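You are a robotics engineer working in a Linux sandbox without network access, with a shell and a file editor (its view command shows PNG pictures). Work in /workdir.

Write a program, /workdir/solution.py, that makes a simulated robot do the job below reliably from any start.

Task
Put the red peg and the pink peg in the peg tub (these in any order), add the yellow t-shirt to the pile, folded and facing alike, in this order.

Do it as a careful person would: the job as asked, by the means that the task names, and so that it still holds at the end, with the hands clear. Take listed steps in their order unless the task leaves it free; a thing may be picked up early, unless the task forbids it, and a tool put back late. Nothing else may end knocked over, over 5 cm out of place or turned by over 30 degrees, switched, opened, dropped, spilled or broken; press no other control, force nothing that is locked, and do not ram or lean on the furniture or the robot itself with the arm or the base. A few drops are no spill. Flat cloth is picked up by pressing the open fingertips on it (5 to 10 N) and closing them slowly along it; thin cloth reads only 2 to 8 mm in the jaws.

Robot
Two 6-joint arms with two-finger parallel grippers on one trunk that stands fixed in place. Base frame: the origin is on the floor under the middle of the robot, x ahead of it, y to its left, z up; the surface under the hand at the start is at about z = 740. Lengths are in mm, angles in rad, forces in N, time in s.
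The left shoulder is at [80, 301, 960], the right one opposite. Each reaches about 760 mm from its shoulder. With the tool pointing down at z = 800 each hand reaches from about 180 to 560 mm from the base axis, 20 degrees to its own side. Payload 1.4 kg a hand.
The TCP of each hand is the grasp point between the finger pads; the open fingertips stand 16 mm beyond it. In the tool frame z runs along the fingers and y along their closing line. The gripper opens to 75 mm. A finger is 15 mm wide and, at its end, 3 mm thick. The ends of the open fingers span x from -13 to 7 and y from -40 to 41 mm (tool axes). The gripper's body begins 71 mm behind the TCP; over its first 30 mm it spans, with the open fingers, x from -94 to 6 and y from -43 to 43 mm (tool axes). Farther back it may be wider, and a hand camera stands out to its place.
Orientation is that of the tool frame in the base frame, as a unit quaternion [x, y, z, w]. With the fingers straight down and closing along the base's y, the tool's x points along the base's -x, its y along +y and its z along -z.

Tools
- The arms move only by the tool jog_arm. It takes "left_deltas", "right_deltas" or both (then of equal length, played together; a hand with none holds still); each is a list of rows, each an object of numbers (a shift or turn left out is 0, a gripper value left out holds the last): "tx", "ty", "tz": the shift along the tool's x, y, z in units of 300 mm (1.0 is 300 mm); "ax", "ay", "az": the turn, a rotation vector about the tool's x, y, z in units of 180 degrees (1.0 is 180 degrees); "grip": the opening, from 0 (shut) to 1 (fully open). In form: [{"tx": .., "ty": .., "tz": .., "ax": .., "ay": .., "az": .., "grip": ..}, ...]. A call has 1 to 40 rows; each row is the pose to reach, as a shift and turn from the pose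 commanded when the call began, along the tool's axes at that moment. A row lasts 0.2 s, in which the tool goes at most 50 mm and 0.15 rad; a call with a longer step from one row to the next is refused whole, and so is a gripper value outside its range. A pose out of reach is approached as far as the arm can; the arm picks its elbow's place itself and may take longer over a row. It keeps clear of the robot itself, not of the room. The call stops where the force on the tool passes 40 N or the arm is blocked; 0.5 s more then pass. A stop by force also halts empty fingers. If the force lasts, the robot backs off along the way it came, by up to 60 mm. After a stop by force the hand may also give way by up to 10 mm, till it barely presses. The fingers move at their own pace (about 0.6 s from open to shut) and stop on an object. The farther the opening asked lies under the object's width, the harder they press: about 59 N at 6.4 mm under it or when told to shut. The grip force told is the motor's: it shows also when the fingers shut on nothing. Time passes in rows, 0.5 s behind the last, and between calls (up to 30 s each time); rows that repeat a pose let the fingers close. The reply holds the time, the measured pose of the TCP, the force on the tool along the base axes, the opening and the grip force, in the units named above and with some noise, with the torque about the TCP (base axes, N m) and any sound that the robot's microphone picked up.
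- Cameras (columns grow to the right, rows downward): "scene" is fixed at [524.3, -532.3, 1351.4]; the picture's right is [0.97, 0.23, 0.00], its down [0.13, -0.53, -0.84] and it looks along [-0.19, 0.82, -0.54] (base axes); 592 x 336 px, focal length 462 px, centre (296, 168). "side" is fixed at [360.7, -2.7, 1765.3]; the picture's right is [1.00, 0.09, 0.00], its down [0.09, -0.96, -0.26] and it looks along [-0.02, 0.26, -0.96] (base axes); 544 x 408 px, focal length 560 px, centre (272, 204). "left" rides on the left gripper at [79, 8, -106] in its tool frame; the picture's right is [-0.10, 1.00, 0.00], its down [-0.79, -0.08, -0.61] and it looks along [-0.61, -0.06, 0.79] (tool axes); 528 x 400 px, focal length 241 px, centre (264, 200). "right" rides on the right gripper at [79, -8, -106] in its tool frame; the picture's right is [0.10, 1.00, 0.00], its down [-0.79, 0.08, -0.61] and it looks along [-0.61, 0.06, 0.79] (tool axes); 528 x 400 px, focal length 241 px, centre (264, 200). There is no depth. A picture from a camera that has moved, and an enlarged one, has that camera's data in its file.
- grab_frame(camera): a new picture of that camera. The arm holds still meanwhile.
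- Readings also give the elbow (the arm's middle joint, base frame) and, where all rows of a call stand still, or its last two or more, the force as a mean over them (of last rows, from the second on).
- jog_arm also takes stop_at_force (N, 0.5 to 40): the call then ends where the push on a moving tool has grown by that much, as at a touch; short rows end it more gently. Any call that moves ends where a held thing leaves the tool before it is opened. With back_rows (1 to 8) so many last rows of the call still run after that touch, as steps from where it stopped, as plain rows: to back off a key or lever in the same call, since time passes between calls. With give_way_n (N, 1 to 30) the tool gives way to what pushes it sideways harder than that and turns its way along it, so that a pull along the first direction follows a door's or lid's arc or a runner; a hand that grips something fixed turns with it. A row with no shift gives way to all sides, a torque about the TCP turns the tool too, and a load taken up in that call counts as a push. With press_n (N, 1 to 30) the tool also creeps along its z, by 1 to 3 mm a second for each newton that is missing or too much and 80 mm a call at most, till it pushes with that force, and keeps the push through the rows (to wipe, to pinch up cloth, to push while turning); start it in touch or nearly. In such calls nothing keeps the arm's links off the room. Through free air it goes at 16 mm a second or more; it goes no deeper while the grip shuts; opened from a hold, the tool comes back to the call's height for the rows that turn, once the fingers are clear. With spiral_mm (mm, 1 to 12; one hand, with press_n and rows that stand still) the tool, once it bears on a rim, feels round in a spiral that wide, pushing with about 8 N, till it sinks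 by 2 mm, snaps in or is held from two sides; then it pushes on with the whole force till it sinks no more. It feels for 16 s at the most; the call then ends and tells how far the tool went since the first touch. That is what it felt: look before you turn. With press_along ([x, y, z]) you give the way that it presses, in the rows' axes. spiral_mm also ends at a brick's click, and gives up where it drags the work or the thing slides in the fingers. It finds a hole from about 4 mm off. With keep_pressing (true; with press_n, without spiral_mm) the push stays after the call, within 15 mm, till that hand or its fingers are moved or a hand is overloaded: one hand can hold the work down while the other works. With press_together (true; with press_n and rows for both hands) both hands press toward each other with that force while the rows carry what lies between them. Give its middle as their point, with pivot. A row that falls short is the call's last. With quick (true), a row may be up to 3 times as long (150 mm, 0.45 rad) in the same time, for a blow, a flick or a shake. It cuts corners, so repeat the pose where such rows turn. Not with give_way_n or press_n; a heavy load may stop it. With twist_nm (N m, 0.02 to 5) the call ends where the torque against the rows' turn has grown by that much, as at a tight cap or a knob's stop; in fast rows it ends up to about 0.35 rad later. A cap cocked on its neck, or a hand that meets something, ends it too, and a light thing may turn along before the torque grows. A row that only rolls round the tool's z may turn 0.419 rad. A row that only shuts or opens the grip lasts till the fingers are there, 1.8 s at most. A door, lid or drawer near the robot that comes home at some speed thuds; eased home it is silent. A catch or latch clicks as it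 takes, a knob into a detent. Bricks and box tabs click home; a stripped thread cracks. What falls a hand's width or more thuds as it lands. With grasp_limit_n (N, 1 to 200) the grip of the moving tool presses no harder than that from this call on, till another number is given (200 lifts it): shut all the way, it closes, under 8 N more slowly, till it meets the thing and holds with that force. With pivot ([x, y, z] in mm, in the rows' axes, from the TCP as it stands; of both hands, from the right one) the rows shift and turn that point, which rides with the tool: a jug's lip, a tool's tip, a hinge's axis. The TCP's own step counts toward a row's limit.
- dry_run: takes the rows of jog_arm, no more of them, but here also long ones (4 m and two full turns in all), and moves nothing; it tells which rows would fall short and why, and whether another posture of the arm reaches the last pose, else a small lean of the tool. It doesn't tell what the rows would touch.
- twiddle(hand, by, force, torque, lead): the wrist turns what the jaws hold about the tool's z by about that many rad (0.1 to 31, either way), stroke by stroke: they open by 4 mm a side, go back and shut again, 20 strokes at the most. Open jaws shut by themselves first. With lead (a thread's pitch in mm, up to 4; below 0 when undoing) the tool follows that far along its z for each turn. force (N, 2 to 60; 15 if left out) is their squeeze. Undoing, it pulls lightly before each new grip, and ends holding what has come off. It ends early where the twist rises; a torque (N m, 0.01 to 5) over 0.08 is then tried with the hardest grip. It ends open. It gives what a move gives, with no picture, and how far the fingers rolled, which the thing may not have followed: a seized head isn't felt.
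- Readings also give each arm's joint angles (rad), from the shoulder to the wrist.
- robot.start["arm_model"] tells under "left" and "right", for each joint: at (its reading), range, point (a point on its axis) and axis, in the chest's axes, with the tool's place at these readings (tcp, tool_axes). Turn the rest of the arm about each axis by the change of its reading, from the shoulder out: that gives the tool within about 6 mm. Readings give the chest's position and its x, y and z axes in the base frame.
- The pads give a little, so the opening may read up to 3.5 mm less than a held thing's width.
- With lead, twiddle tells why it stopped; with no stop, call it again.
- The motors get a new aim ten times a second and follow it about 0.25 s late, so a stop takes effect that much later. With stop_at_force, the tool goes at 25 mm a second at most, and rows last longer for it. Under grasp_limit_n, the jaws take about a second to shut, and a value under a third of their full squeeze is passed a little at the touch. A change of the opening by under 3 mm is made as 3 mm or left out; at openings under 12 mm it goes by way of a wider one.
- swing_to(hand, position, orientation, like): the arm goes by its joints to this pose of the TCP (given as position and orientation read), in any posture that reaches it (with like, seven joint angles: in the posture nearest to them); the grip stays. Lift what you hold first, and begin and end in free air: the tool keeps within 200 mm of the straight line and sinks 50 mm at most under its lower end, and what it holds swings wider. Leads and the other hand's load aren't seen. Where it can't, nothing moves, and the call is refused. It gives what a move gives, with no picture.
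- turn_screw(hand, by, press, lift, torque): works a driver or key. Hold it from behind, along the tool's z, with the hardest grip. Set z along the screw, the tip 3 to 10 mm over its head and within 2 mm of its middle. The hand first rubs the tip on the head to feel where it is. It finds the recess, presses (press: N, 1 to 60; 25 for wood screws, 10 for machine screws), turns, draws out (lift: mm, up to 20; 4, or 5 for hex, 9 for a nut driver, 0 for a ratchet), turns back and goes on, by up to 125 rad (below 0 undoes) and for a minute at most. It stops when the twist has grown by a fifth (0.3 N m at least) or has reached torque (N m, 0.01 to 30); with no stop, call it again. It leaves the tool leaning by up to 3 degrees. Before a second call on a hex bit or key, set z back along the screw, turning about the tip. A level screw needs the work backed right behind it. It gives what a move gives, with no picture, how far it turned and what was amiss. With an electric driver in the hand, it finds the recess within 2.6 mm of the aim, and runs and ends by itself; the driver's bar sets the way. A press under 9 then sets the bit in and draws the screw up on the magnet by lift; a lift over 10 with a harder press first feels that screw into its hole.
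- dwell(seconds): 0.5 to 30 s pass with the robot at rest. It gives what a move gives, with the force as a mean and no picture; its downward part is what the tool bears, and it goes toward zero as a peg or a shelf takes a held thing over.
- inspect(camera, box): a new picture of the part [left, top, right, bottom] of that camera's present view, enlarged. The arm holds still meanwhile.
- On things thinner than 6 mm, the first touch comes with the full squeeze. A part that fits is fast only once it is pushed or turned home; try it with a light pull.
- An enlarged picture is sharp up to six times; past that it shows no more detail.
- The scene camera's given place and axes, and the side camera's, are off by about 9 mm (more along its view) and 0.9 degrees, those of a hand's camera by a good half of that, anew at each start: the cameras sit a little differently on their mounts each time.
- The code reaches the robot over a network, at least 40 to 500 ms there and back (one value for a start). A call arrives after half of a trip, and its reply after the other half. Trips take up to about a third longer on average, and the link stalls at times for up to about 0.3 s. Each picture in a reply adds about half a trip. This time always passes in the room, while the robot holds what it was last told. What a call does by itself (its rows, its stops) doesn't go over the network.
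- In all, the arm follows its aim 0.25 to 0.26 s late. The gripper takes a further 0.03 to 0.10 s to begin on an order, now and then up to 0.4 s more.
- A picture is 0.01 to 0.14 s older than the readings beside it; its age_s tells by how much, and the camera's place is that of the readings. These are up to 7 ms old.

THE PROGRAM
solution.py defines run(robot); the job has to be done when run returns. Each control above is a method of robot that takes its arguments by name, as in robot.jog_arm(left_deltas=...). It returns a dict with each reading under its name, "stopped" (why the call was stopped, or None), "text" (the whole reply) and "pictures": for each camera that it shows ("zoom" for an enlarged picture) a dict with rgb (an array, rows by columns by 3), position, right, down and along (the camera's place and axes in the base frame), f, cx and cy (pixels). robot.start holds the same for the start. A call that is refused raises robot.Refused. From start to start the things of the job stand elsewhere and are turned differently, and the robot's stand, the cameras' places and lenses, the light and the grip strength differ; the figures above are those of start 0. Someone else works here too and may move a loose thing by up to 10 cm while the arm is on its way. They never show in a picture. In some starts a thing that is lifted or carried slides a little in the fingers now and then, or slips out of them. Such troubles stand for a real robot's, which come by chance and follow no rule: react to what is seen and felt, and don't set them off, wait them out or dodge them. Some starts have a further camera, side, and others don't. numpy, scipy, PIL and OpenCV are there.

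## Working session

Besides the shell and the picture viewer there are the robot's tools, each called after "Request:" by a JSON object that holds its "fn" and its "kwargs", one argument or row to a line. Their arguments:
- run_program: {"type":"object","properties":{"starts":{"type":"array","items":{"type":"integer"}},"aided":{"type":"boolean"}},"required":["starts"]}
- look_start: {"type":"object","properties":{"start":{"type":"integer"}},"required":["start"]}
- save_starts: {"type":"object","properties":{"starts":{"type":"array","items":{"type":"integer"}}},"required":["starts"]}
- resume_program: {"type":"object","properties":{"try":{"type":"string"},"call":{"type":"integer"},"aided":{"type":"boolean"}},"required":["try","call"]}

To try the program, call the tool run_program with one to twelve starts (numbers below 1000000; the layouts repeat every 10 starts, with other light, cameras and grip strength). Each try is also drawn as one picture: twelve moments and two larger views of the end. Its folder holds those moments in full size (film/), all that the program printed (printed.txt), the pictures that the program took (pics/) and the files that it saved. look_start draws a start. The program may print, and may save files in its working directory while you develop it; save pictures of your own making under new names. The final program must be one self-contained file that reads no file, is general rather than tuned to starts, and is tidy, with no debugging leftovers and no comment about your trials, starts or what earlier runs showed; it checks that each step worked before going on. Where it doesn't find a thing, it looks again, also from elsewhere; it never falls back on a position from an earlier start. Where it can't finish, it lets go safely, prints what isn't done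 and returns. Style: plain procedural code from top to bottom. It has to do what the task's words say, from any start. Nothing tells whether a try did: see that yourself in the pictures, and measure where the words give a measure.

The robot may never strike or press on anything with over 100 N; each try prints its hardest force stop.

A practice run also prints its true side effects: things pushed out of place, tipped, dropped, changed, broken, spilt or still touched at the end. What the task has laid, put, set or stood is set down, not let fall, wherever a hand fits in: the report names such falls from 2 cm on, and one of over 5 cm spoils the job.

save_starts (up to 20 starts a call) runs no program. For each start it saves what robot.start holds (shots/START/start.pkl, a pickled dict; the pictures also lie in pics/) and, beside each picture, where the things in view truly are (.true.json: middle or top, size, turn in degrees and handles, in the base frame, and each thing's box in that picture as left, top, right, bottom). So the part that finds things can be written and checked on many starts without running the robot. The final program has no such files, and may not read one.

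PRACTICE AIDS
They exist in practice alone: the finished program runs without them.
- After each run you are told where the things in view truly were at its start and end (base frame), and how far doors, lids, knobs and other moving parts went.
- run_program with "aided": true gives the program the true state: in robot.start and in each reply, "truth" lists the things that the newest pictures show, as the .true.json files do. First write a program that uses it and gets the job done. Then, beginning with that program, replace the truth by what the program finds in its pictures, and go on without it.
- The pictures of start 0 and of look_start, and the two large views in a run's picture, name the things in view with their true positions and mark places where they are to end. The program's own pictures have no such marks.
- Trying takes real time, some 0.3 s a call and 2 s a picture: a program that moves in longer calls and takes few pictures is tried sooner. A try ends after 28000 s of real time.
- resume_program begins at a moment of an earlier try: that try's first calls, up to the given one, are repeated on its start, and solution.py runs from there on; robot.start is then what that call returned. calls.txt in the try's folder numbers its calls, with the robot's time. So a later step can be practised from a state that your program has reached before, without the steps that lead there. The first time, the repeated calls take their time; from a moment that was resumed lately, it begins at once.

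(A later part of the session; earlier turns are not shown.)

```bash
cd /workdir; cat src/d_pegs.py
```

```text
# ---------------------------------------------------------------- pegs

PEG_HEIGHT = 16.0
TUB_RIM = TABLE + 35
PILE_TOP = TABLE + 42
PILE_SIZE = np.array([229.0, 189.0])
SEARCH_PLACES = ((360, 310), (600, 450), (380, 500), (280, 270), (500, 260), (280, 400), (380, 60), (560, -60), (560, 620))


def nearest(candidates, near):
    return min(candidates, key=lambda c: np.linalg.norm(c[:2] - near[:2])) if candidates else None


def is_whole(view, thing, z):
    """Whether nothing hides the border of a rectangle."""
    length, width = int(thing[3] / 2) + 6, int(thing[4] / 2) + 6
    return np.mean(top_view(view, thing[:3], (-length, length, -width, width), z) == UNKNOWN) < 0.02


def see_peg(view, colour, near, z=TABLE + PEG_HEIGHT / 2, shortest=62):
    """The peg of this colour as a rectangle along its middle line, or None."""
    pegs = []
    for points in find_things(view, colour, z, 9):
        frame = np.r_[points.mean(0), wrap(heading(np.linalg.eigh(np.cov(points.T))[1][:, 1]), 180)]
        u, v = to_frame(frame, points).T
        if shortest < np.ptp(u) < 110 and np.ptp(v) < 36:
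            pegs.append(np.r_[to_base(frame, ((u.min() + u.max()) / 2, 0)), frame[2], np.ptp(u), np.ptp(v)])
    return nearest(pegs, near)


def see_tub(view, near):
    """The tub's rim as a rectangle, or None."""
    tubs = [rectangle(points) for points in find_things(view, GREEN, TUB_RIM, 13) if len(points) > 5000]
    return nearest([t for t in tubs if 100 < t[3] < 175 and 60 < t[4] < 125 and t[1] > -100], near)


def see_pile(view, near):
    """The top of the pile as a rectangle along its length, with the yellow shirt if that lies on it; or None."""
    for colours, z in ((BLUE, PILE_TOP - 10), ((BLUE, YELLOW), PILE_TOP + 10)):
        piles = [rectangle(points) for points in find_things(view, colours, z, 25) if len(points) > 22000]
        piles = [p for p in piles if 200 < p[3] < 290 and 165 < p[4] < 260 and p[1] > 120]
        if piles:
            pile = nearest(piles, near)
            return pile if abs(pile[2]) < 45 else np.r_[pile[:2], wrap(pile[2], 90), pile[4], pile[3]]
    return None


def search(name, see, near, yaw, z, height):
    """Look where a thing is expected, then from other places, till it lies wholly in view."""
    places = [near] + list(SEARCH_PLACES)
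    for attempt in range(14):
        if not places:
            break
        place = np.array(places.pop(0), float)
        try:
            view = look_from_above("left", place, yaw + (0, 30, -30)[attempt % 3], height)
        except Failed:
            continue
        found = see(view, near)
        if found is not None and is_whole(view, found, z) and np.linalg.norm(found[:2] - place[:2]) < 70:
            return view, found
        if found is None and attempt == 0:
            found = see(look("scene"), near)
        if found is not None:
            places.insert(0, found)
    raise Failed(f"the {name} was not found")


def find_tub(near):
    return search("peg tub", see_tub, near, 70, TUB_RIM, 940)


def find_pile(near, yaw=10):
    return search("pile", see_pile, near, yaw, PILE_TOP, 1010)[1]


def release_pose(tub, across):
    """The pose for letting go of a peg in the tub: as low as the fingers fit in over its near wall."""
    out = outward("left", tub)
    side = unit(tub[2] + 90) * np.sign(unit(tub[2] + 90) @ unit(out))
    place, choices = tub[:2] + side * across, []
    for off in (0, -15, 15, -28, 28):
        for yaw in (tub[2] + off - 180, tub[2] + off, tub[2] + off + 180):
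            if not -60 <= yaw - out <= 108:
                continue
            try:
                R = reaching("left", at(place, TABLE + 20), yaw)
            except Failed:
                continue
            roll = np.degrees(np.arctan2(R[:2, 2] @ side, -R[2, 2]))
            pitch = np.degrees(np.arcsin(-R[2, 0]))
            gap = 44 + across - 14 * np.cos(np.radians(roll))
            z = max(TABLE + 8 + 11 * abs(R[2, 1]) + 0.6 * max(pitch - 24, 0),
                    TUB_RIM + 2 + 14 * np.sin(np.radians(roll)) - gap * np.tan(np.radians(70 - max(roll, 0))))
            choices.append((z + 0.15 * abs(off) + 0.2 * abs(pitch), at(place, z), yaw, pitch))
    if not choices:
        raise Failed("the peg tub is out of reach")
    return min(choices, key=lambda c: c[0])[1:]


def holds_peg():
    return 6 < now["left_grip_width"] < 30


def pick_peg(name, colour, near, pitch, pile):
    """Take the peg by its middle, the tool pitched as it will be in the tub as far as there is room."""
    for _ in range(4):
        view, peg = search(name, lambda view, near: see_peg(view, colour, near), near, 0, TABLE, 900)
        floor = TABLE
        if np.all(np.abs(to_frame(pile, peg)) < pile[3:] / 2):
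            floor = PILE_TOP
            raised = see_peg(view, colour, peg, floor + PEG_HEIGHT / 2, 45)
            peg = peg if raised is None else raised
        for tilt in np.arange(min(pitch, 24), -25, -8):
            grip = at(peg[:2] + unit(peg[2]) * tilt / 10, floor + 4)
            try:
                R = reaching("left", grip + UP * 45, peg[2], tilt, peg[2])
            except Failed:
                R = reaching("left", grip + UP * 45, peg[2])
            path = [(at(grip, 860), reaching("left", at(grip, 860), peg[2]), 36.0), (grip + UP * 45, R, None)]
            if is_clear({"left": path + [(grip, R, None)]}):
                break
        else:
            raise Failed(f"the {name} is out of reach")
        move({"left": path}, step=(40, 20))
        near, again = peg, see_peg(look("left"), colour, peg, floor + PEG_HEIGHT / 2, 40)
        say(name, peg.round(), None if again is None else again.round())  #dev
        if again is not None and np.all(np.abs(to_frame(peg, again)) < (22, 7)) and abs(wrap(again[2] - peg[2], 180)) < 14:
            break
    grip[:2] += unit(peg[2] + 90) * (0 if again is None else np.clip(to_frame(peg, again)[1], -7, 7))
    if move({"left": [(grip + UP * 24, R, None), (grip, R, None)]}, step=7):
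        settle(["left"], 6)
        move({"left": [(None, None, 0.0)]}, grasp_limit_n=25)
    move({"left": [(grip + UP * 25, None, None), (at(grip, PILE_TOP + 45), path[0][1], None)]}, step=25)
    return peg, holds_peg()


def place_peg(tub, across, pile):
    """Carry the peg round the pile to the tub, see that the tub is still there, and set the peg down in it."""
    for _ in range(3):
        tip, yaw, _ = release_pose(tub, across)
        above = at(tip[:2] - unit(outward("left", tip)) * 25, TUB_RIM + 65)
        corner = np.array([min(tip[0], pile[0] + 170), min(tip[1], pile[1] - 130), PILE_TOP + 45])
        way = [corner, above] if arms["left"]["aim"][0][0] < corner[0] - 60 else [above]
        path = [(p, reaching("left", p, yaw + outward("left", p) - outward("left", above)), None) for p in way]
        if not move({"left": path}, step=35) or not holds_peg():
            return tub
        labels = top_view(look("left"), tub[:3], (-60, 60, -36, 36), TUB_RIM - 8)
        say("tub", tub.round(), np.bincount(labels.ravel(), minlength=8))  #dev
        if np.mean(labels == GREEN) > 0.2 and np.mean(labels == BARE) < 0.1:
            break
        tub = find_tub(tub)[1]
    tip, yaw, _ = release_pose(tub, across)
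    R = reaching("left", tip + UP * 5, yaw)
    over = at(tip[:2] - unit(outward("left", tip)) * 6, TUB_RIM + 25)
    move({"left": [(over, reaching("left", over, yaw), None), (tip, R, None)]}, step=(15, 8))
    settle(["left"], 8)
    move({"left": [(None, None, now["left_grip_width"] + 10), (None, None, None),
                   (tip - R[:, 2] * 12 + UP * 25, None, None), (above, reaching("left", above, yaw), None)]},
         step=20, grasp_limit_n=200)
    return tub


def is_in_tub(view, colour, tub):
    return (top_view(view, tub[:3], (-66, 66, -42, 42), TABLE + 20) == colour).sum() > 120


def put_pegs_in_tub(pile):
    pegs = {"red peg": (RED, 16), "pink peg": (PINK, -2)}
    view, tub = find_tub(np.array(SEARCH_PLACES[1], float))
    for name, (colour, across) in pegs.items():
        peg = np.array(SEARCH_PLACES[0], float)
        for _ in range(5):
            if is_in_tub(view, colour, tub):
                break
            peg, held = pick_peg(name, colour, peg, release_pose(tub, across)[2], pile)
            if held:
                view, tub = find_tub(place_peg(tub, across, pile))
    for name, (colour, _) in pegs.items():
        if not is_in_tub(view, colour, tub):
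            raise Failed(f"the {name} is not in the tub")
```

```bash
cd /workdir; cat src/e_cloth.py
```

```text
# ---------------------------------------------------------------- handling cloth

V = dict(sweep=4, push=9, lay_w=43, far_w=52, thick_roll=10, end_tilt=56, far_tilt=45, lay_comb=24, hem_in=14, du=dict(left=9, right=9), dv=dict(left=-6, right=5), trail=dict(left=122, right=128), top=236, low=196, seam_line=101, least=4.6, pats=(-88, -45, 30), skew=0, far_u=178)  #dev

# A pinch at the cloth's edge: where the outer finger stands, the way it sweeps, the tool, its opening,
# its roll, and the least width that shows all layers to be in the jaws.
Grip = namedtuple("Grip", "point way tool opening roll least")


def holds_cloth(hand, least=0.9):
    return least < now[hand + "_grip_width"] < 14


def over_grip(grip, z):
    return at(grip.point + grip.way * grip.opening / 2, z)


def press_down(grips):
    """Set the open fingertips down, the outer one on the table and the inner one on the cloth."""
    def leg(grip, height, push=0.0):
        return over_grip(grip, CLOTH + height), swing(grip.roll, heading(grip.way)) @ grip.tool, grip.opening, -UP * push

    for _ in range(2):
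        move({h: [leg(g, 45), leg(g, 18)] for h, g in grips.items()}, step=(35, 10))
        settle(grips)
        move({h: [leg(g, 1)] + [leg(g, 0, V["push"] * k / 3) for k in (1, 2, 3)] for h, g in grips.items()}, step=4)
        if all(np.linalg.norm((pose(h)[0] - over_grip(g, 0))[:2]) < 9 for h, g in grips.items()):
            break


def sweep(hand, grip):
    """The path that shuts the hand with its inner finger standing still, rolling to keep the outer one down."""
    start = over_grip(grip, np.clip(pose(hand)[0][2] - 1, TABLE - 6, TABLE + 6))
    return [(start + at(grip.way * part * grip.opening / 2, -part),
             swing(grip.roll / max(gap, 0.55), heading(grip.way)) @ grip.tool, gap * grip.opening,
             at(grip.way * V["sweep"] * share, -V["push"]))
            for part, gap, share in ((0.1, 0.9, 0.7), (0.3, 0.72, 1), (0.5, 0.54, 1), (0.7, 0.36, 1), (1, 0, 0.7), (1, 0, 0.3))]


def aim_again(hand, grip):
    """The grip moved to where the hand's camera now sees the edge, and a little wider."""
    labels = top_view(look(hand), np.r_[grip.point, heading(grip.way)], (-15, 50, -4, 4), CLOTH + 2)
    cloth = np.flatnonzero(np.mean(labels == YELLOW, axis=1) > 0.5)
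    ahead = cloth[0] - 15 - 8 if len(cloth) > 10 else 0
    say("aim again", hand, ahead)  #dev
    return grip._replace(point=grip.point + grip.way * ahead, opening=grip.opening + 5, roll=grip.roll - 1.5,
                         least=0.9 * grip.least)


def pinch(grips):
    """Pinch up the cloth with each hand's grip. Gives where each inner finger took hold."""
    move({h: [(over_grip(g, CLOTH + 85), g.tool, g.opening)] for h, g in grips.items()})
    holds = {}
    for _ in range(4):
        press_down(grips)
        holds.update({h: pose(h)[0][:2] + g.way * g.opening / 2 for h, g in grips.items()})
        shut = move({h: sweep(h, g) for h, g in grips.items()}, grasp_limit_n=200)
        grips = {h: g for h, g in grips.items() if not (shut and holds_cloth(h, g.least))}
        if not grips:
            say("holds", [now[h + "_grip_width"] for h in HANDS])  #dev
            return holds
        say("MISSED", list(grips), [now[h + "_grip_width"] for h in HANDS])  #dev
        move({h: [(arms[h]["aim"][0] + UP * 7, None, 22.0), (None, None, None), (at(g.point, CLOTH + 10), g.tool, None),
                  (over_grip(g, CLOTH + 55), None, g.opening)] for h, g in grips.items()}, step=(10, 10, 10, 25))
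        grips = {h: aim_again(h, g) for h, g in grips.items()}
    raise Failed("the yellow t-shirt could not be pinched up")


def carry(paths, step):
    """Play paths with cloth in the hands; after a stop, go on from the nearest point."""
    step = np.resize(step, len(next(iter(paths.values()))))
    for _ in range(3):
        if move(paths, step):
            return
        done = np.argmin(sum(np.linalg.norm([leg[0] - pose(h)[0] for leg in path], axis=1) for h, path in paths.items()))
        paths, step = {h: path[done:] for h, path in paths.items()}, step[done:]
    raise Failed("a hand was held up while it carried the yellow t-shirt")


def let_go(combs, onward):
    """Open the hands, brush each turned edge flat by combs[hand] mm along onward, and take them away."""
    paths = {}
    for hand, comb in combs.items():
        tip = arms[hand]["aim"][0] + at(onward * comb, 0)
        back = at(-unit(outward(hand, tip)), 0)
        paths[hand] = [(None, None, 24.0), (None, None, None)] + [
            (p, None, None) for p in (tip, tip + UP * 28 + back * 4, tip + UP * 75 + back * (70 if tip[0] > 340 else 40))]
    move(paths, step=(40, 40, 15, 20, 40))
    rest(*combs)


def over_fold(reach, bulge):
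    """The way of a held edge over its fold line, as (distance past the line, height), the cloth hanging slack."""
    part = np.linspace(-0.75, 1, 8)
    return np.c_[part * reach, (1 - np.abs(part)) * (reach + 4 * bulge * np.abs(part))]


def look_at_shirt(frame, middle, hand="left"):
    return look_from_above(hand, to_base(frame, middle), frame[2] - SIDE[hand] * 85, 1000)


def find_flat_shirt(frame, side):
    """The shirt's frame, fitted to its edges on the side that is still flat. It is searched for if it has moved."""
    for _ in range(3):
        views = [look_at_shirt(frame, (225, v)) for v in ((150, 0) if side > 0 else (-60,))]
        rest("left")
        found, share = fit_shirt(views, frame, side)
        labels = np.array([top_view(view, found, (10, 400, -140, 140), CLOTH) for view in views])
        say("flat", frame.round(1), found.round(1), share, np.mean(labels[labels != UNKNOWN] == YELLOW))  #dev
        if share > 0.7 and np.mean(labels[labels != UNKNOWN] == YELLOW) > 0.95:
            return found
        found = search_shirt(views + [look("scene")])
        frame = frame if found is None else found
    raise Failed("the yellow t-shirt does not lie flat where it can be seen")


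def yellow_outline(views, frame, z):
    """The largest patch of yellow, as points of a frame."""
    box = (-160, 560, -330, 330)
    votes = sum((labels == YELLOW) * 1.0 - (labels == BARE) for labels in (top_view(v, frame, box, z) for v in views))
    found = blobs(cv2.morphologyEx((votes > 0).astype(np.uint8), cv2.MORPH_OPEN, np.ones((5, 5), np.uint8)), 9)
    if not found:
        raise Failed("the yellow t-shirt is lost from view")
    return found[0] + [box[0], box[2]]


def border(points, axis, sign, first, last):
    """The patch's border on one side along an axis, as (place across, place along) from first to last across."""
    across = np.floor(points[:, 1 - axis]).astype(int)
    found = [(k + 0.5, sign * (sign * points[across == k, axis]).max())
             for k in range(int(first), int(last), 2) if (across == k).any()]
    if len(found) < 3:
        raise Failed("the yellow t-shirt does not lie as expected")
    return np.array(found)


def edge_at(points, axis, sign, first, last):
    return np.median(border(points, axis, sign, first, last)[:, 1])


# ---------------------------------------------------------------- folding
# The shirt lies back up, its hem toward the robot. The right sleeve is turned in, the left side is folded
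# over, and the hem is laid on the shoulders. The right side goes under as the shirt is laid on the pile.

WORK_HEM = np.array([255.0, 15.0])
LONGEST_DRAG = 110.0
FOLD_LINE = {1: 89.0, -1: -160.0}


def side_hands(side):
    """The hand for the cuff and the hand for the side seam."""
    return HANDS if side > 0 else HANDS[::-1]


def seam_place(frame):
    """How far up from the hem a hand has room to take the side seam."""
    return max(25, 286 - frame[0])


def take_side(frame, side, edges):
    """Pinch the cuff, the side seam or both, at each hand's point of the edge. Gives the holds in the frame."""
    grips = {}
    for hand, (u, v) in edges.items():
        yaw, tilt, opening, roll = (-8, 6, 28, 3.5) if hand == side_hands(side)[0] else (50, 31, 38, 2.5)
        point, yaw = to_base(frame, (u, v + side * 4)), frame[2] + side * yaw
        grips[hand] = Grip(point, unit(yaw - side * 90), reaching(hand, at(point, CLOTH + 85), yaw, tilt, yaw), opening, roll, 1.5)
    return {h: to_frame(frame, p) for h, p in pinch(grips).items()}


def drag_by_side(frame, side, goal):
    """Take the flat side with both hands and draw the shirt to the goal frame. Gives the holds."""
    for _ in range(3):
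        edges = zip(side_hands(side), (CUFF_CORNER - [3, 2], (seam_place(frame), HEM_CORNER[1])))
        holds = take_side(frame, side, {h: (u, side * v) for h, (u, v) in edges})
        say("holds", holds)  #dev
        paths = {h: [(at(to_base(f, hold), arms[h]["aim"][0][2] + 10), None, None) for f in (frame, goal)]
                 for h, hold in holds.items()}
        if move(paths, step=(10, 14)) and all(holds_cloth(h) for h in holds):
            return holds
        let_go({h: 12 for h in holds}, unit(frame[2] + side * 90))
        frame = find_flat_shirt(frame, side)
    raise Failed("the yellow t-shirt kept slipping from the fingers")


def turn_over(frame, side, holds):
    """Carry the holds over that side's fold line and lay them down."""
    paths = {}
    for hand, (u, v) in holds.items():
        line, yaws, tilt, toward = ((abs(FOLD_LINE[side]), (-8, -14), 8, None) if hand == side_hands(side)[0]
                                    else (V["seam_line"], (46, 10), 38, 78))
        reach = max(side * v - line - 3, 10)
        places = [at(to_base(frame, (u, v - side * (reach + past))), CLOTH + max(height + 3, 14))
                  for past, height in over_fold(reach, 16)]
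        paths[hand] = [(p, reaching(hand, p, frame[2] + side * yaw, tilt, toward), None)
                       for p, yaw in zip(places, np.linspace(*yaws, len(places)))]
    carry(paths, [24] * 6 + [16, 12])
    let_go({h: 20 for h in holds}, unit(frame[2] - side * 90))


def fold_side(frame, side, holds):
    """Turn the held side in, and again whatever is then seen beyond its line. Gives the shirt's outline."""
    cuff_hand, seam_hand = side_hands(side)
    for _ in range(3):
        turn_over(frame, side, holds)
        points = yellow_outline([look_at_shirt(frame, (225, 20 if side > 0 else -110), cuff_hand)], frame, CLOTH + 4)
        say("strip" if side > 0 else "sleeve", border(points, 1, side, 10, 420)[::20, 1].round())  #dev
        rest(cuff_hand)
        sleeve, u = border(points, 1, side, 260, 400), seam_place(frame)
        edges = {cuff_hand: sleeve[np.argmax(side * sleeve[:, 1])]}
        if side > 0:
            edges[seam_hand] = (u, edge_at(points, 1, side, u - 5, u + 25))
        edges = {h: (u, v) for h, (u, v) in edges.items() if side * (v - FOLD_LINE[side]) > 28}
        if not edges:
            return points
        holds = take_side(frame, side, edges)
    raise Failed("a side of the yellow t-shirt would not stay folded in")


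def fold_in_half(frame, points):
    """Lay the hem on the shoulders, a little inside their left edge. Gives the frame at the middle of the fold."""
    way, corners = unit(frame[2]), {}
    for hand, s in SIDE.items():
        v = s * max(s * edge_at(points, 1, s, 10, 45) - 15, 58)
        corners[hand] = to_base(frame, (edge_at(points, 0, -1, v - 8, v + 8) - 6, v))
    shift = np.clip(edge_at(points, 1, 1, 300, 400) - V["hem_in"] - edge_at(points, 1, 1, 10, 45), -20, 20)
    tilt = np.interp(np.linalg.norm(corners["left"] - corners["right"]), (130, 190, 240), (30, 20, 10))
    holds = pinch({h: Grip(corners[h], way, tool(frame[2] - s * 88, tilt), 30, 4.5, 1.5) for h, s in SIDE.items()})
    holds = {h: to_frame(frame, p) for h, p in holds.items()}
    say("holds", holds, "shift", shift)  #dev

    def place(hand, u, aside, height):
        return at(to_base(frame, (u, holds[hand][1] + aside)), CLOTH + height)

    held = np.mean([u for u, v in holds.values()])
    above = max(held, 280 - frame[0])
    carry({h: [(place(h, held, 0, 20), None, None), (place(h, above, 0, 260), tool(frame[2] - s * 88, 26), None)]
           for h, s in SIDE.items()}, (10, 25))
    points = yellow_outline([look(h) for h in HANDS], frame, CLOTH + 3)
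    neck = np.clip(np.percentile(points[np.abs(points[:, 1]) < 75, 0], 99.8), above + 220, above + 310)
    fold, reach = neck - PILE_SIZE[0], COLLAR - held - PILE_SIZE[0] - 9
    paths = {h: [] for h in HANDS}
    for past, height in over_fold(reach, 16)[3:]:
        for hand, s in SIDE.items():
            tip = place(hand, fold + past * (1 - s * V["skew"] / reach), shift * past / reach, max(height + 14, 15))
            yaw = frame[2] - s * (88 - 10 * past / reach)
            paths[hand].append((tip, reaching(hand, tip, yaw, tilt + 8, yaw + s * 30 * past / reach), None))
    carry(paths, (25, 25, 25, 20, 14))
    for hand, s in SIDE.items():
        ahead = arms[hand]["aim"][0] + at(way * 20, 0)
        R = reaching(hand, ahead + UP * 30, frame[2] - s * 78, tilt + 8, frame[2] - s * 48)
        paths[hand] = [(None, None, 24.0), (None, None, None), (ahead, R, None), (ahead + UP * 35, R, None),
                       (ahead + at(unit(frame[2] + s * 140) * 70, 90), R, None)]
    move(paths, step=(40, 40, 15, 20, 40))
    rest(*HANDS)
    return np.r_[to_base(frame, (fold, 0)), frame[2]]


def fold_shirt(frame):
    """Make the three folds on the table. Gives the frame at the middle of the last one."""
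    frame = find_flat_shirt(frame, -1)
    goal = np.array([WORK_HEM[0], max(WORK_HEM[1], frame[1] - LONGEST_DRAG), 0])
    holds = drag_by_side(frame, -1, goal)
    let_go({"left": 6}, unit(goal[2] - 90))
    fold_side(goal, -1, {"right": holds["right"]})
    frame = find_flat_shirt(goal, 1)
    goal = np.r_[to_base(frame, (0, 8)), frame[2]]
    return fold_in_half(goal, fold_side(goal, 1, drag_by_side(frame, 1, goal)))


def measure_bundle(frame):
    """The shirt folded in half: the frame at its near left corner, and its length."""
    points = yellow_outline([look_at_shirt(frame, (115, 0))], frame, CLOTH + 12)
    fold = edge_at(points, 0, -1, -40, 70)
    edge = border(points, 1, 1, fold + 20, fold + 190)
    slope, offset = np.polyfit(*edge.T, 1)
    corner = np.r_[to_base(frame, (fold, offset + slope * fold)), frame[2] + np.degrees(slope)]
    length = np.percentile(points[np.abs(points[:, 1]) < 75, 0], 99.8) - fold
    say("bundle", corner.round(1), "length", length, "edge", edge[::10, 1].round(), np.ptp(points, axis=0))  #dev
    if abs(length - PILE_SIZE[0]) > 40 or np.any(np.ptp(points, axis=0) > (300, 330)):
        raise Failed("the yellow t-shirt did not fold neatly in half")
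    return corner, length


# ---------------------------------------------------------------- the pile
# Both hands are needed to lay the shirt, and the right one does not reach the pile's place.
# So the pile is drawn up beside the shirt and pushed back afterwards.

def pile_route(pile, goal):
    """Frames from the pile's to the goal's. Pushed from its side it goes where it points, so it is steered."""
    gap = goal[:2] - pile[:2]
    s, t = np.sign(gap[1]), np.linspace(0, 1, 11)[:, None]
    first, last = (s * np.linalg.norm(gap) * unit(frame[2] + 90) for frame in (pile, goal))
    places = pile[:2] + gap * t ** 2 * (3 - 2 * t) + first * t * (1 - t) ** 2 + last * t ** 2 * (t - 1)
    ways = s * (gap * 6 * t * (1 - t) + first * (1 - t) * (1 - 3 * t) + last * t * (3 * t - 2))
    return [np.r_[place, np.clip(heading(way) - 90, -28, 28)] for place, way in zip(places, ways)]


def push_pile(pile, goal):
    """Slide the pile to the goal frame, the open fingertips against the side of its lowest shirt."""
    s = np.sign(goal[1] - pile[1])

    def pusher(frame, gap, z, push=0.0):
        tip = at(to_base(frame, (0, -s * (PILE_SIZE[1] / 2 + gap))), z)
        yaw = np.clip(frame[2] - s * 90, outward("left", tip) - 122, outward("left", tip) + 112)
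        return tip, (reaching("left", tip, yaw) if s < 0 else tool(yaw, -11)), None, -UP * push

    go("left", *pusher(pile, 34, 850)[:2], 75.0, clear=870)
    move({"left": [pusher(pile, 34, TABLE + 25), pusher(pile, 34, TABLE + 3), pusher(pile, 34, TABLE, 7)]}, step=(20, 7, 3))
    low = np.clip(pose("left")[0][2], TABLE - 5, TABLE + 10) + 11
    path = [pusher(pile, 34, low)] + [pusher(frame, -1, low) for frame in pile_route(pile, goal)]
    pushed = move({"left": path}, step=[6, 7] + [13] * 10)
    tip = arms["left"]["aim"][0] + at(unit(goal[2] - s * 90) * (28 if pushed else 10), 4)
    move({"left": [(tip, None, None), (at(tip, 865), reaching("left", at(tip, 865), goal[2] - s * 85), None)]}, step=(10, 30))


def move_pile(pile, goal, within):
    """Push the pile till it is seen no more than within mm short of the goal. Gives where it then is."""
    s = np.sign(goal[1] - pile[1])
    for _ in range(3):
        if s * to_frame(pile[:3], goal)[1] <= within:
            break
        aside, ahead = to_frame(pile[:3], goal)
        turn = np.clip(goal[2] - pile[2], -abs(ahead) / 8, abs(ahead) / 8)
        push_pile(pile, np.r_[to_base(pile, (np.clip(aside, -abs(ahead) / 3, abs(ahead) / 3), ahead)), pile[2] + turn])
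        pile = find_pile(goal, -85 if s < 0 else 10)
        say("moved", goal.round(1), pile.round(1))  #dev
    return pile


def lay_on_pile(corner, length, pile):
    """Lift the shirt by its left edge, let its right side trail onto the pile, and lay it over, front up."""
    grips = {}
    for hand, u, out, yaw, tilt, opening, roll, least in (("right", 32, 5, 47, 33, V["lay_w"], 6.5, 2.8),
                                                          ("left", V["far_u"], 7, -30, 14, V["far_w"], V["thick_roll"], V["least"])):
        point = to_base(corner, (u - opening * np.sin(np.radians(yaw)), out))
        grips[hand] = Grip(point, unit(corner[2] + yaw - 90), tool(corner[2] + yaw, tilt), opening, roll, least)
    holds = {h: to_frame(corner, p) for h, p in pinch(grips).items()}
    say("holds", holds)  #dev
    T = V["end_tilt"]
    tools = {"right": ((47, 34, 47), (40, 44, 56), (26, 60, 70), (16, 72, 74), (12, 76, 74), (8, 76, 74),
                       (4, 72, 74), (0, 68, 74), (-4, T + 4, 74), (-6, T, 74)),
             "left": ((-30, 14, -30), (-30, 14, -30), (-30, 18, -30), (-30, 22, -20), (-30, 22, -15), (-28, 18, -15),
                      (-24, 10, -15), (-20, 4, -15), (-16, 0, -15), (-14, 0, -15))}
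    paths = {}
    for hand, (u, v) in holds.items():
        trail = V["trail"][hand]
        route = [(-60, 184 + v), (36, V["top"] - 5 + v), (trail, V["top"] + v), (trail + 4, V["low"] + v)]
        route += [(PILE_SIZE[1] / 2 + V["dv"][hand] - past, max(height + 18, 16)) for past, height in over_fold(PILE_SIZE[1] + v, 24)[4:]]
        places = [at(to_base(corner, (u, v)), CLOTH + 30), at(to_base(corner, (u, v + 15)), PILE_TOP + 60)]
        places += [at(to_base(pile, (u - length / 2 + V["du"][hand], across)), PILE_TOP + height) for across, height in route]
        paths[hand] = [(p, reaching(hand, p, pile[2] + yaw, tilt, toward), None) for p, (yaw, tilt, toward) in zip(places, tools[hand])]
    carry({h: path[:6] for h, path in paths.items()}, (10, 20, 22, 22, 20, 15))
    carry({h: path[6:] for h, path in paths.items()}, (18, 20, 18, 12))
    onward = at(unit(pile[2] - 90), 0)
    for hand in ("right", "left"):
        tip = arms[hand]["aim"][0]
        if hand == "left":
            move({hand: [(tip, tool(pile[2] + 4, V["far_tilt"], pile[2] + 74), None)]})
        tip = tip + onward * V["lay_comb"]
        move({hand: [(None, None, 22.0), (None, None, None), (tip, None, None), (tip + onward * 25 + UP * 8, None, None),
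                     (at(tip + onward * 110, 870), tool(0, 25, 60), None)]}, step=(40, 40, 10, 14, 40))
        rest(hand)


def press_flat(pile):
    """Press down the edge that was held, with the flat side of the right hand's shut fingers."""
    R = tool(pile[2] - 4, 64, pile[2] + 80)
    places = [at(to_base(pile, (u, -42)), PILE_TOP + 8) for u in V["pats"]]
    go("right", places[0] + UP * 70, R, 0.0)
    for place in places:
        move({"right": [(place + UP * 55, R, None), (place + UP * 8, R, None)] + [(place, R, None, -UP * 12)] * 3
              + [(place + UP * 55, R, None)]}, step=(30, 10, 4, 4, 4, 20))
    move({"right": [(at(to_base(pile, (0, -200)), 880), tool(0, 25, 60), 40.0)]})
    rest("right")


def lies_neatly(pile):
    """Whether the shirt's edges lie within 25 mm of the pile's."""
    view = look_from_above("left", pile, pile[2] - 85, 1020)
    points = np.argwhere(top_view(view, pile[:3], (-200, 200, -200, 200), PILE_TOP + 14) == YELLOW) - 199.5
    if len(points) < 10000:
        return False
    edges = np.percentile(points, (0.3, 99.7), axis=0) - np.outer((-0.5, 0.5), PILE_SIZE)
    say("placed", edges.T.round().ravel())  #dev
    return np.abs(edges).max() < 25


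def add_to_pile(frame, home):
    """Lay the folded shirt on the pile. Gives what is amiss afterwards."""
    corner, length = measure_bundle(frame)
    home = find_pile(home)
    say("home", home.round())  #dev
    pile = move_pile(home, np.r_[to_base(corner, (length / 2 - 12, PILE_SIZE[1] / 2 + 38)), corner[2]], 25)
    say("pile", pile.round(1))  #dev
    amiss = []
    try:
        corner, length = measure_bundle(frame)
        rest("left")
        tell("bundle")  #dev
        lay_on_pile(corner, length, pile)
        tell("laid")  #dev
        press_flat(pile)
        tell("pressed")  #dev
        if not lies_neatly(pile):
            amiss.append("the yellow t-shirt does not lie neatly on the pile")
    except Failed as reason:
        amiss.append(f"the yellow t-shirt is not on the pile: {reason}")
        let_go_safely()
    sideview(pile)  #dev
    pile = move_pile(pile, home, 20)
    say("final")  #dev
    if np.linalg.norm(pile[:2] - home[:2]) > 50:
        amiss.append("the pile is not back in its place")
    return amiss


# ---------------------------------------------------------------- the job

def let_go_safely():
    """Set down whatever the hands still hold, and take them away."""
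    holding = [h for h in HANDS if arms[h]["opening"] == 0]
    if holding:
        move({h: [(at(arms[h]["aim"][0], TABLE + 10), None, None)] for h in holding}, step=8, stop_at_force=12)
        move({h: [(None, None, 35.0), (None, None, None)] for h in holding}, grasp_limit_n=200)
    rest(*HANDS)


def run(the_robot):
    global robot
    robot = the_robot
    set_up_arms()
    undone = ["the pegs are not both in the tub", "the yellow t-shirt is not on the pile"]
    try:
        frame = find_shirt_and_calibrate()
        pile = find_pile(np.array(SEARCH_PLACES[2], float))
        put_pegs_in_tub(pile)
        undone.pop(0)
        undone = add_to_pile(fold_shirt(frame), pile)
    except (Failed, robot.Refused) as reason:
        print("Stopped:", reason)
    try:
        let_go_safely()
    except (Failed, robot.Refused) as reason:
        undone.append(f"the hands are not clear: {reason}")
    print("Not done: " + "; ".join(undone) if undone else "Done.")
```

```bash
cd /workdir; cat sm.sh; for r in 031 032; do for d in runs/${r}_start*; do echo "== $d"; grep -E "^holds \[|^holds \{|^TELL|^placed|^bundle" $d/log.txt | tail -9 | cut -c1-260 | grep -vE "TELL (bundle|laid)"; done; done | head -200
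```

```text
for d in runs/$1_start*; do echo "== $d $(grep -E '^holds \[|^MISSED' $d/log.txt | sed 's/holds //' | tr '\n' ' ')"; grep -E "^(placed|Done|Not done|Stopped|Traceback|TELL end)" $d/log.txt | cut -c1-170;  grep -E "force|blocked" $d/log.txt | grep -v "^{" | head -3 | cut -c1-200; done
== runs/031_start50
bundle [316.7 113.6  -1.4] length 223.0 edge [88. 86. 86. 86. 84. 84. 84. 82. 80.] [233. 259.]
bundle [318.7 114.5  -1.2] length 224.0 edge [90. 86. 86. 88. 86. 86. 84. 84. 82.] [233. 259.]
holds [6.0, 5.4]
holds {'right': array([ 33.10773023, -23.7654436 ]), 'left': array([180.02976118, -31.51489575])}
TELL pressed 817.0 neck [106.  12.] centre [-6.  7.] corners [[-98, -72], [85, -96], [95, 99], [-113, 85]] ends [[95, 28], [73, -54], [29, 62], [23, 85]] 0.27
placed [ 9. -4.  2.  1.]
TELL end 817.0 neck [106.  22.] centre [-6. 18.] corners [[-99, -59], [83, -85], [102, 104], [-112, 99]] ends [[95, 38], [73, -44], [30, 74], [24, 96]] 0.27
== runs/031_start51
bundle [305.8  81.1   3. ] length 225.0 edge [66. 66. 66. 68. 66. 68. 68. 68. 68.] [232. 255.]
bundle [305.8  81.9   3.1] length 225.0 edge [68. 68. 68. 68. 68. 68. 70. 70. 68.] [232. 255.]
holds [7.9, 5.1]
holds {'right': array([ 32.99676996, -24.43119947]), 'left': array([180.53016286, -36.5640661 ])}
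TELL pressed 817.0 neck [101.  12.] centre [-12.   6.] corners [[-94, -92], [76, -96], [89, 101], [-119, 83]] ends [[78, 38], [94, -29], [26, 65], [18, 89]] 0.28
placed [ -1. -11.   5.   3.]
TELL end 817.0 neck [102.  26.] centre [-12.  20.] corners [[-95, -77], [75, -82], [88, 115], [-120, 97]] ends [[78, 52], [93, -16], [25, 79], [18, 103]] 0.28
== runs/031_start52
bundle [312.9 114.4  -1.5] length 222.0 edge [96. 96. 92. 92. 90. 90. 90. 88. 86.] [233. 267.]
bundle [312.9 115.5  -1. ] length 223.0 edge [98. 96. 94. 94. 92. 92. 92. 90. 88.] [232. 267.]
holds [5.4, 7.3]
holds {'right': array([ 33.14233773, -23.44630844]), 'left': array([179.90391126, -30.60248061])}
TELL pressed 817.0 neck [92. 11.] centre [-18.  -4.] corners [[-97, -112], [86, -94], [75, 97], [-129, 62]] ends [[78, 31], [68, -56], [14, 46], [0, 77]] 0.28
placed [ -7. -15.  -7.  -2.]
TELL end 818.0 neck [92. 16.] centre [-20.   4.] corners [[-103, -100], [83, -89], [76, 103], [-128, 71]] ends [[79, 37], [66, -50], [15, 53], [0, 84]] 0.28
== runs/031_start53
bundle [313.  101.4   0.5] length 227.0 edge [76. 76. 76. 78. 78. 78. 76. 76. 76.] [232. 265.]
bundle [314.  103.2   0.6] length 227.0 edge [78. 78. 78. 80. 80. 80. 78. 78. 78.] [232. 264.]
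holds [8.2, 6.7]
holds {'right': array([ 31.76910262, -24.36023126]), 'left': array([178.7959047 , -37.22611372])}
TELL pressed 814.0 neck [105.  -5.] centre [-13.   0.] corners [[-99, -90], [92, -88], [98, 85], [-123, 86]] ends [[64, -1], [67, -65], [24, 49], [21, 79]] 0.28
placed [-3. -7.  1. -3.]
TELL end 813.0 neck [105.  -1.] centre [-13.   8.] corners [[-102, -78], [90, -84], [102, 89], [-120, 98]] ends [[65, 4], [66, -60], [26, 56], [24, 86]] 0.28
== runs/031_start54
bundle [312.7 114.1  -0.4] length 220.0 edge [84. 94. 92. 90. 90. 88. 88. 88. 86.] [233. 278.]
bundle [315.7 113.6  -0.1] length 222.0 edge [82. 94. 92. 90. 90. 88. 88. 88. 86.] [234. 280.]
holds [4.6, 7.9]
holds {'right': array([ 51.90269183, -39.54762097]), 'left': array([179.75347763, -31.60177846])}
TELL pressed 822.0 neck [101.  17.] centre [-9.  6.] corners [[-94, -80], [86, -86], [88, 105], [-117, 73]] ends [[99, 47], [93, -20], [19, 61], [-2, 70]] 0.26
placed [ 6. -8.  6.  6.]
TELL end 822.0 neck [101.  27.] centre [-8. 16.] corners [[-95, -70], [86, -76], [89, 114], [-116, 84]] ends [[100, 58], [94, -10], [21, 71], [-1, 80]] 0.26
== runs/031_start55
bundle [317.2 106.6  -0.8] length 225.0 edge [84. 86. 84. 84. 84. 84. 82. 82. 80.] [237. 259.]
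bundle [319.2 106.9  -0.6] length 224.0 edge [86. 86. 84. 86. 84. 84. 84. 82. 82.] [237. 258.]
holds [6.0, 4.0]
holds {'right': array([ 35.12584197, -21.73230975]), 'left': array([178.10948079, -37.95807806])}
TELL pressed 819.0 neck [101.  -1.] centre [-13.  -2.] corners [[-88, -101], [94, -85], [85, 97], [-127, 71]] ends [[70, 25], [66, -46], [18, 48], [9, 82]] 0.28
placed [ -4. -11.  -3.   0.]
TELL end 819.0 neck [101.   9.] centre [-14.   8.] corners [[-90, -91], [93, -75], [83, 107], [-128, 81]] ends [[69, 35], [65, -36], [17, 57], [8, 91]] 0.28
== runs/031_start56
bundle [294.2 133.    8.2] length 228.0 edge [88. 90. 90. 90. 90. 94. 94. 94. 94.] [233. 264.]
bundle [293.2 132.8   8.4] length 230.0 edge [88. 90. 90. 92. 90. 94. 94. 94. 94.] [234. 263.]
holds [8.1, 4.4]
holds {'right': array([ 32.01369639, -21.9546593 ]), 'left': array([173.0578403 , -42.05817404])}
TELL pressed 816.0 neck [100.   2.] centre [-15.  -2.] corners [[-96, -103], [96, -79], [80, 99], [-130, 72]] ends [[64, 8], [47, -88], [23, 54], [33, 62]] 0.29
placed [ -6. -13. -10.  -1.]
TELL end 816.0 neck [99.  5.] centre [-16.  -0.] corners [[-98, -100], [95, -77], [80, 101], [-130, 75]] ends [[65, 10], [47, -87], [23, 56], [33, 63]] 0.29
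== runs/031_start57
bundle [312.1 110.   -1. ] length 222.0 edge [88. 88. 84. 84. 84. 84. 84. 82. 82.] [230. 271.]
bundle [312.1 110.1  -0.8] length 222.0 edge [88. 88. 86. 86. 84. 86. 84. 84. 82.] [231. 272.]
holds [5.1, 6.6]
holds {'right': array([ 33.38794116, -23.69191071]), 'left': array([177.32805054, -38.49964585])}
TELL pressed 812.0 neck [94. 15.] centre [-15.   2.] corners [[-97, -101], [92, -92], [79, 100], [-126, 74]] ends [[81, 29], [69, -56], [19, 53], [8, 79]] 0.28
placed [ -4. -14.   2.   4.]
TELL end 812.0 neck [95. 26.] centre [-15.  14.] corners [[-100, -88], [91, -81], [80, 111], [-126, 87]] ends [[82, 40], [69, -45], [20, 64], [8, 90]] 0.28
== runs/031_start58
bundle [309.  146.2  -1.3] length 226.0 edge [102. 102. 100.  98.  98.  98.  98.  98.  96.] [236. 271.]
bundle [309.  146.5  -1.2] length 225.0 edge [102. 102. 100.  98.  98.  98.  98.  98.  96.] [234. 271.]
holds [4.3, 6.1]
holds {'right': array([ 31.35645058, -20.89220513]), 'left': array([179.94319714, -29.34034343])}
TELL pressed 825.0 neck [92. 22.] centre [-27.  22.] corners [[-93, -84], [89, -70], [75, 113], [-134, 81]] ends [[63, 43], [-13, 73], [32, 56], [-1, 94]] 0.27
placed [-14. -18.   9.  13.]
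TELL end 825.0 neck [91. 33.] centre [-28.  35.] corners [[-98, -70], [86, -60], [82, 118], [-134, 94]] ends [[63, 53], [-13, 85], [32, 67], [0, 107]] 0.27
== runs/031_start59
bundle [317.4 109.    0.3] length 224.0 edge [86. 86. 84. 86. 84. 86. 86. 86. 86.] [230. 260.]
bundle [318.4 109.4   0.7] length 224.0 edge [86. 86. 86. 86. 86. 88. 86. 88. 88.] [230. 260.]
holds [6.4, 3.8]
holds {'right': array([ 33.34670678, -22.55271396]), 'left': array([180.30002791, -38.24559087])}
TELL pressed 817.0 neck [105.  -9.] centre [-4.  1.] corners [[-100, -72], [89, -98], [91, 100], [-109, 70]] ends [[96, 40], [92, -36], [42, 48], [22, 76]] 0.27
placed [11. -5. -4.  2.]
TELL end 817.0 neck [105.  -6.] centre [-4.  6.] corners [[-102, -65], [88, -95], [93, 102], [-106, 77]] ends [[97, 43], [93, -34], [43, 52], [25, 80]] 0.27
== runs/031_start60
bundle [311.5 104.9  -0.7] length 224.0 edge [84. 84. 84. 84. 84. 84. 82. 82. 82.] [235. 258.]
bundle [312.5 107.1  -0.5] length 223.0 edge [86. 88. 86. 88. 86. 86. 86. 84. 86.] [234. 257.]
holds [4.7, 6.2]
holds {'right': array([ 32.17263785, -22.57012224]), 'left': array([178.27481775, -31.26873221])}
TELL pressed 815.0 neck [99. 13.] centre [-16.   2.] corners [[-91, -97], [98, -79], [80, 101], [-128, 72]] ends [[70, 23], [91, -26], [16, 50], [1, 75]] 0.28
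placed [-8. -9.  0.  4.]
TELL end 815.0 neck [100.  16.] centre [-16.  11.] corners [[-96, -83], [95, -75], [85, 106], [-125, 87]] ends [[71, 28], [90, -21], [18, 58], [4, 85]] 0.28
== runs/031_start61
bundle [303.8  84.4   2.8] length 226.0 edge [74. 74. 74. 74. 74. 74. 74. 72. 72.] [237. 255.]
bundle [303.9  84.    2.8] length 225.0 edge [74. 74. 74. 76. 74. 74. 74. 72. 72.] [236. 257.]
holds [8.6, 6.1]
holds {'right': array([ 32.46300859, -22.49199183]), 'left': array([176.6671129 , -38.43660809])}
TELL pressed 815.0 neck [97. 14.] centre [-18.  10.] corners [[-98, -87], [81, -88], [82, 103], [-125, 88]] ends [[63, 22], [77, -68], [13, 58], [14, 90]] 0.29
placed [ -6. -14.   6.   8.]
TELL end 816.0 neck [96. 26.] centre [-18.  24.] corners [[-101, -71], [78, -77], [83, 115], [-124, 105]] ends [[62, 34], [74, -56], [13, 72], [15, 104]] 0.28
== runs/032_start62
bundle [301.5 100.8  -2.8] length 224.0 edge [82. 80. 80. 78. 76. 74. 74. 72. 70.] [239. 261.]
bundle [303.4 101.9  -2.5] length 224.0 edge [82. 82. 80. 78. 78. 76. 76. 74. 72.] [238. 259.]
holds [8.3, 6.7]
holds {'right': array([ 33.76231976, -24.79522634]), 'left': array([175.65678155, -40.18610114])}
TELL pressed 816.0 neck [103.   1.] centre [-11.  -3.] corners [[-106, -98], [79, -105], [93, 90], [-117, 74]] ends [[93, 40], [59, -64], [23, 52], [13, 74]] 0.28
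placed [ 1. -8. -6. -4.]
TELL end 816.0 neck [105.   2.] centre [-10.  -2.] corners [[-106, -93], [78, -105], [95, 91], [-115, 77]] ends [[94, 40], [60, -64], [25, 53], [15, 75]] 0.28
== runs/032_start63
bundle [318.2 114.6   0.1] length 220.0 edge [86. 88. 88. 88. 88. 88. 86. 88. 86.] [232. 266.]
bundle [318.2 115.9   0.3] length 221.0 edge [88. 88. 90. 88. 90. 90. 90. 88. 88.] [230. 265.]
holds [6.1, 6.1]
holds {'right': array([ 33.95273824, -22.73660945]), 'left': array([168.31161554, -44.67898155])}
TELL pressed 816.0 neck [ 96. -13.] centre [-14. -10.] corners [[-94, -116], [98, -102], [72, 92], [-127, 72]] ends [[66, 12], [74, -53], [18, 38], [8, 78]] 0.29
placed [ -8. -16. -19.  -9.]
TELL end 816.0 neck [ 96. -13.] centre [-15.  -9.] corners [[-95, -112], [96, -102], [73, 92], [-127, 75]] ends [[66, 12], [72, -52], [18, 38], [9, 79]] 0.29
== runs/032_start64
bundle [310.8 117.1   0.5] length 225.0 edge [92. 90. 90. 90. 92. 90. 92. 90. 90.] [230. 266.]
bundle [310.8 117.2   0.4] length 225.0 edge [92. 90. 90. 90. 92. 90. 92. 92. 90.] [230. 266.]
holds [5.5, 6.0]
holds {'right': array([ 31.48944881, -22.22719146]), 'left': array([174.67819682, -39.37994231])}
TELL pressed 812.0 neck [101.   6.] centre [-10.   2.] corners [[-91, -95], [90, -87], [91, 96], [-118, 83]] ends [[87, 14], [66, -43], [28, 53], [19, 76]] 0.27
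placed [ 3. -8.  2. -3.]
TELL end 812.0 neck [102.  14.] centre [-9. 11.] corners [[-92, -86], [90, -80], [93, 102], [-116, 93]] ends [[87, 22], [66, -36], [29, 61], [19, 84]] 0.27
== runs/032_start65
bundle [309.4 123.4  -2. ] length 226.0 edge [96. 96. 94. 92. 92. 92. 92. 92. 90.] [235. 267.]
bundle [310.4 123.8  -1.8] length 227.0 edge [96. 96. 94. 94. 92. 94. 92. 92. 90.] [235. 266.]
holds [7.0, 4.6]
holds {'right': array([ 32.62059593, -21.09496841]), 'left': array([177.24950031, -41.72049424])}
TELL pressed 814.0 neck [102.   8.] centre [-7. -1.] corners [[-90, -106], [91, -101], [90, 99], [-116, 71]] ends [[100, 49], [94, -26], [30, 45], [10, 85]] 0.28
placed [ 8. -7. -6.  2.]
TELL end 814.0 neck [102.  13.] centre [-8.  4.] corners [[-93, -98], [89, -97], [89, 102], [-115, 76]] ends [[100, 53], [93, -23], [30, 50], [10, 90]] 0.28
== runs/032_start66
bundle [308.9 123.1   3.3] length 226.0 edge [80. 82. 82. 82. 84. 84. 84. 84. 82.] [231. 261.]
bundle [307.9 123.2   3.5] length 226.0 edge [80. 82. 82. 82. 84. 84. 84. 84. 84.] [230. 259.]
holds [7.8, 3.8]
holds {'right': array([ 31.81163292, -23.0990211 ]), 'left': array([175.50789313, -37.55977263])}
TELL pressed 815.0 neck [102.   4.] centre [-13.   3.] corners [[-101, -92], [95, -87], [93, 93], [-126, 82]] ends [[69, 9], [61, -60], [27, 55], [20, 86]] 0.28
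placed [ -4. -11.   3.  -2.]
TELL end 815.0 neck [103.  15.] centre [-13.  14.] corners [[-102, -78], [94, -75], [93, 105], [-125, 95]] ends [[69, 21], [60, -49], [28, 67], [21, 97]] 0.28
== runs/032_start67
bundle [314.2 104.   -0.2] length 224.0 edge [82. 82. 82. 82. 82. 82. 82. 80. 80.] [233. 265.]
bundle [317.1 104.7   0.2] length 224.0 edge [84. 82. 84. 84. 84. 84. 82. 84. 82.] [232. 263.]
holds [5.0, 7.4]
holds {'right': array([ 32.58904108, -24.39012058]), 'left': array([179.51828831, -37.15239623])}
TELL pressed 814.0 neck [104.   3.] centre [-8. -1.] corners [[-93, -103], [90, -98], [93, 92], [-114, 77]] ends [[84, 7], [78, -51], [25, 51], [20, 80]] 0.27
placed [ 6. -5.  1. -4.]
TELL end 814.0 neck [104.   7.] centre [-8.  5.] corners [[-95, -95], [88, -94], [95, 96], [-114, 85]] ends [[85, 11], [78, -47], [25, 56], [21, 86]] 0.27
== runs/032_start68
bundle [319.8 138.1  -0.9] length 220.0 edge [94. 92. 92. 90. 90. 90. 90. 88. 86.] [226. 262.]
bundle [320.8 137.9  -0.6] length 221.0 edge [94. 92. 92. 90. 92. 90. 90. 88. 88.] [226. 264.]
holds [4.9, 6.5]
holds {'right': array([ 35.40125699, -22.98784212]), 'left': array([174.65637748, -37.72790236])}
TELL pressed 811.0 neck [100. -11.] centre [-12. -16.] corners [[-91, -124], [96, -102], [81, 86], [-124, 67]] ends [[82, 15], [73, -61], [21, 31], [9, 73]] 0.29
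placed [ -2.  -9. -19. -13.]
TELL end 811.0 neck [101. -10.] centre [-12. -15.] corners [[-92, -120], [97, -99], [82, 87], [-123, 69]] ends [[82, 16], [73, -59], [22, 33], [9, 74]] 0.29
== runs/032_start69
bundle [313.8  94.2  -1.8] length 220.0 edge [70. 70. 68. 68. 66. 66. 66. 66. 64.] [228. 255.]
bundle [314.8  95.3  -1.8] length 220.0 edge [72. 70. 68. 68. 66. 68. 68. 68. 66.] [227. 255.]
holds [8.6, 6.7]
holds {'right': array([ 34.00199923, -23.57448068]), 'left': array([177.78963495, -39.87856754])}
TELL pressed 816.0 neck [97. -2.] centre [-13. -11.] corners [[-91, -117], [92, -113], [88, 82], [-118, 70]] ends [[86, 36], [88, -44], [11, 47], [1, 69]] 0.28
placed [ -3. -11. -13. -10.]
TELL end 816.0 neck [97. -3.] centre [-14.  -9.] corners [[-96, -111], [89, -113], [88, 81], [-117, 73]] ends [[86, 36], [87, -44], [11, 48], [1, 71]] 0.28
== runs/032_start70
bundle [315.7 114.   -0.6] length 222.0 edge [80. 90. 88. 88. 88. 86. 86. 86. 84.] [231. 263.]
bundle [316.8 113.7  -0.4] length 222.0 edge [80. 88. 88. 88. 88. 86. 86. 86. 84.] [230. 263.]
holds [5.2, 3.1]
holds {'right': array([ 32.65244092, -20.99980789]), 'left': array([173.33309222, -37.77466945])}
TELL pressed 816.0 neck [96. 11.] centre [-16.   3.] corners [[-106, -84], [80, -93], [87, 93], [-128, 84]] ends [[80, 26], [88, -29], [27, 56], [4, 83]] 0.28
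placed [ -4. -12.   4.   2.]
TELL end 816.0 neck [97. 21.] centre [-16.  15.] corners [[-108, -71], [79, -86], [88, 102], [-125, 98]] ends [[81, 35], [87, -19], [29, 66], [6, 95]] 0.28
== runs/032_start71
bundle [311.3  99.1   2.6] length 227.0 edge [84. 86. 84. 86. 84. 84. 84. 84. 84.] [235. 264.]
bundle [314.3 100.5   2.7] length 227.0 edge [84. 86. 86. 86. 86. 86. 86. 84. 84.] [234. 262.]
holds [7.0, 7.0]
holds {'right': array([ 34.41856404, -23.45343474]), 'left': array([174.36066587, -45.33167906])}
TELL pressed 815.0 neck [101.  -2.] centre [-9. -9.] corners [[-88, -112], [100, -98], [78, 92], [-125, 67]] ends [[81, 24], [75, -55], [27, 40], [17, 78]] 0.28
placed [ 0. -9. -8. -7.]
TELL end 815.0 neck [103.  -0.] centre [-9. -7.] corners [[100, -97], [85, 89], [-123, 69], [-86, -110]] ends [[83, 25], [75, -53], [28, 41], [18, 80]] 0.28
== runs/032_start76
bundle [312.  117.5   2.2] length 225.0 edge [76. 78. 76. 78. 76. 78. 78. 78. 76.] [231. 263.]
bundle [313.  118.3   2.3] length 224.0 edge [78. 78. 78. 78. 78. 80. 80. 78. 78.] [230. 263.]
holds [5.0, 6.0]
holds {'right': array([ 32.16187104, -23.71009016]), 'left': array([176.12542624, -37.43927882])}
TELL pressed 814.0 neck [96. -2.] centre [-22.  -6.] corners [[-100, -111], [94, -94], [81, 85], [-138, 69]] ends [[56, 6], [56, -73], [20, 47], [0, 65]] 0.29
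placed [-15. -15.  -6.  -8.]
TELL end 814.0 neck [97. -1.] centre [-22.  -6.] corners [[-100, -111], [94, -94], [80, 87], [-138, 67]] ends [[57, 6], [58, -73], [20, 48], [0, 65]] 0.29
== runs/032_start78
bundle [320.  125.9  -0.7] length 220.0 edge [82. 82. 80. 82. 82. 82. 80. 80. 78.] [235. 269.]
bundle [319.  127.3  -0.3] length 221.0 edge [84. 84. 82. 84. 84. 84. 82. 82. 82.] [234. 266.]
holds [6.9, 4.3]
holds {'right': array([ 32.3056797 , -21.82933197]), 'left': array([170.43451926, -46.97437659])}
TELL pressed 815.0 neck [99. -5.] centre [-11.  -4.] corners [[-99, -88], [81, -103], [83, 94], [-119, 71]] ends [[90, 35], [72, -62], [23, 49], [12, 80]] 0.27
placed [  3. -12.  -3.  -3.]
TELL end 815.0 neck [99. -3.] centre [-11.  -4.] corners [[-98, -89], [83, -101], [81, 95], [-119, 71]] ends [[90, 37], [73, -61], [22, 49], [11, 80]] 0.27
```

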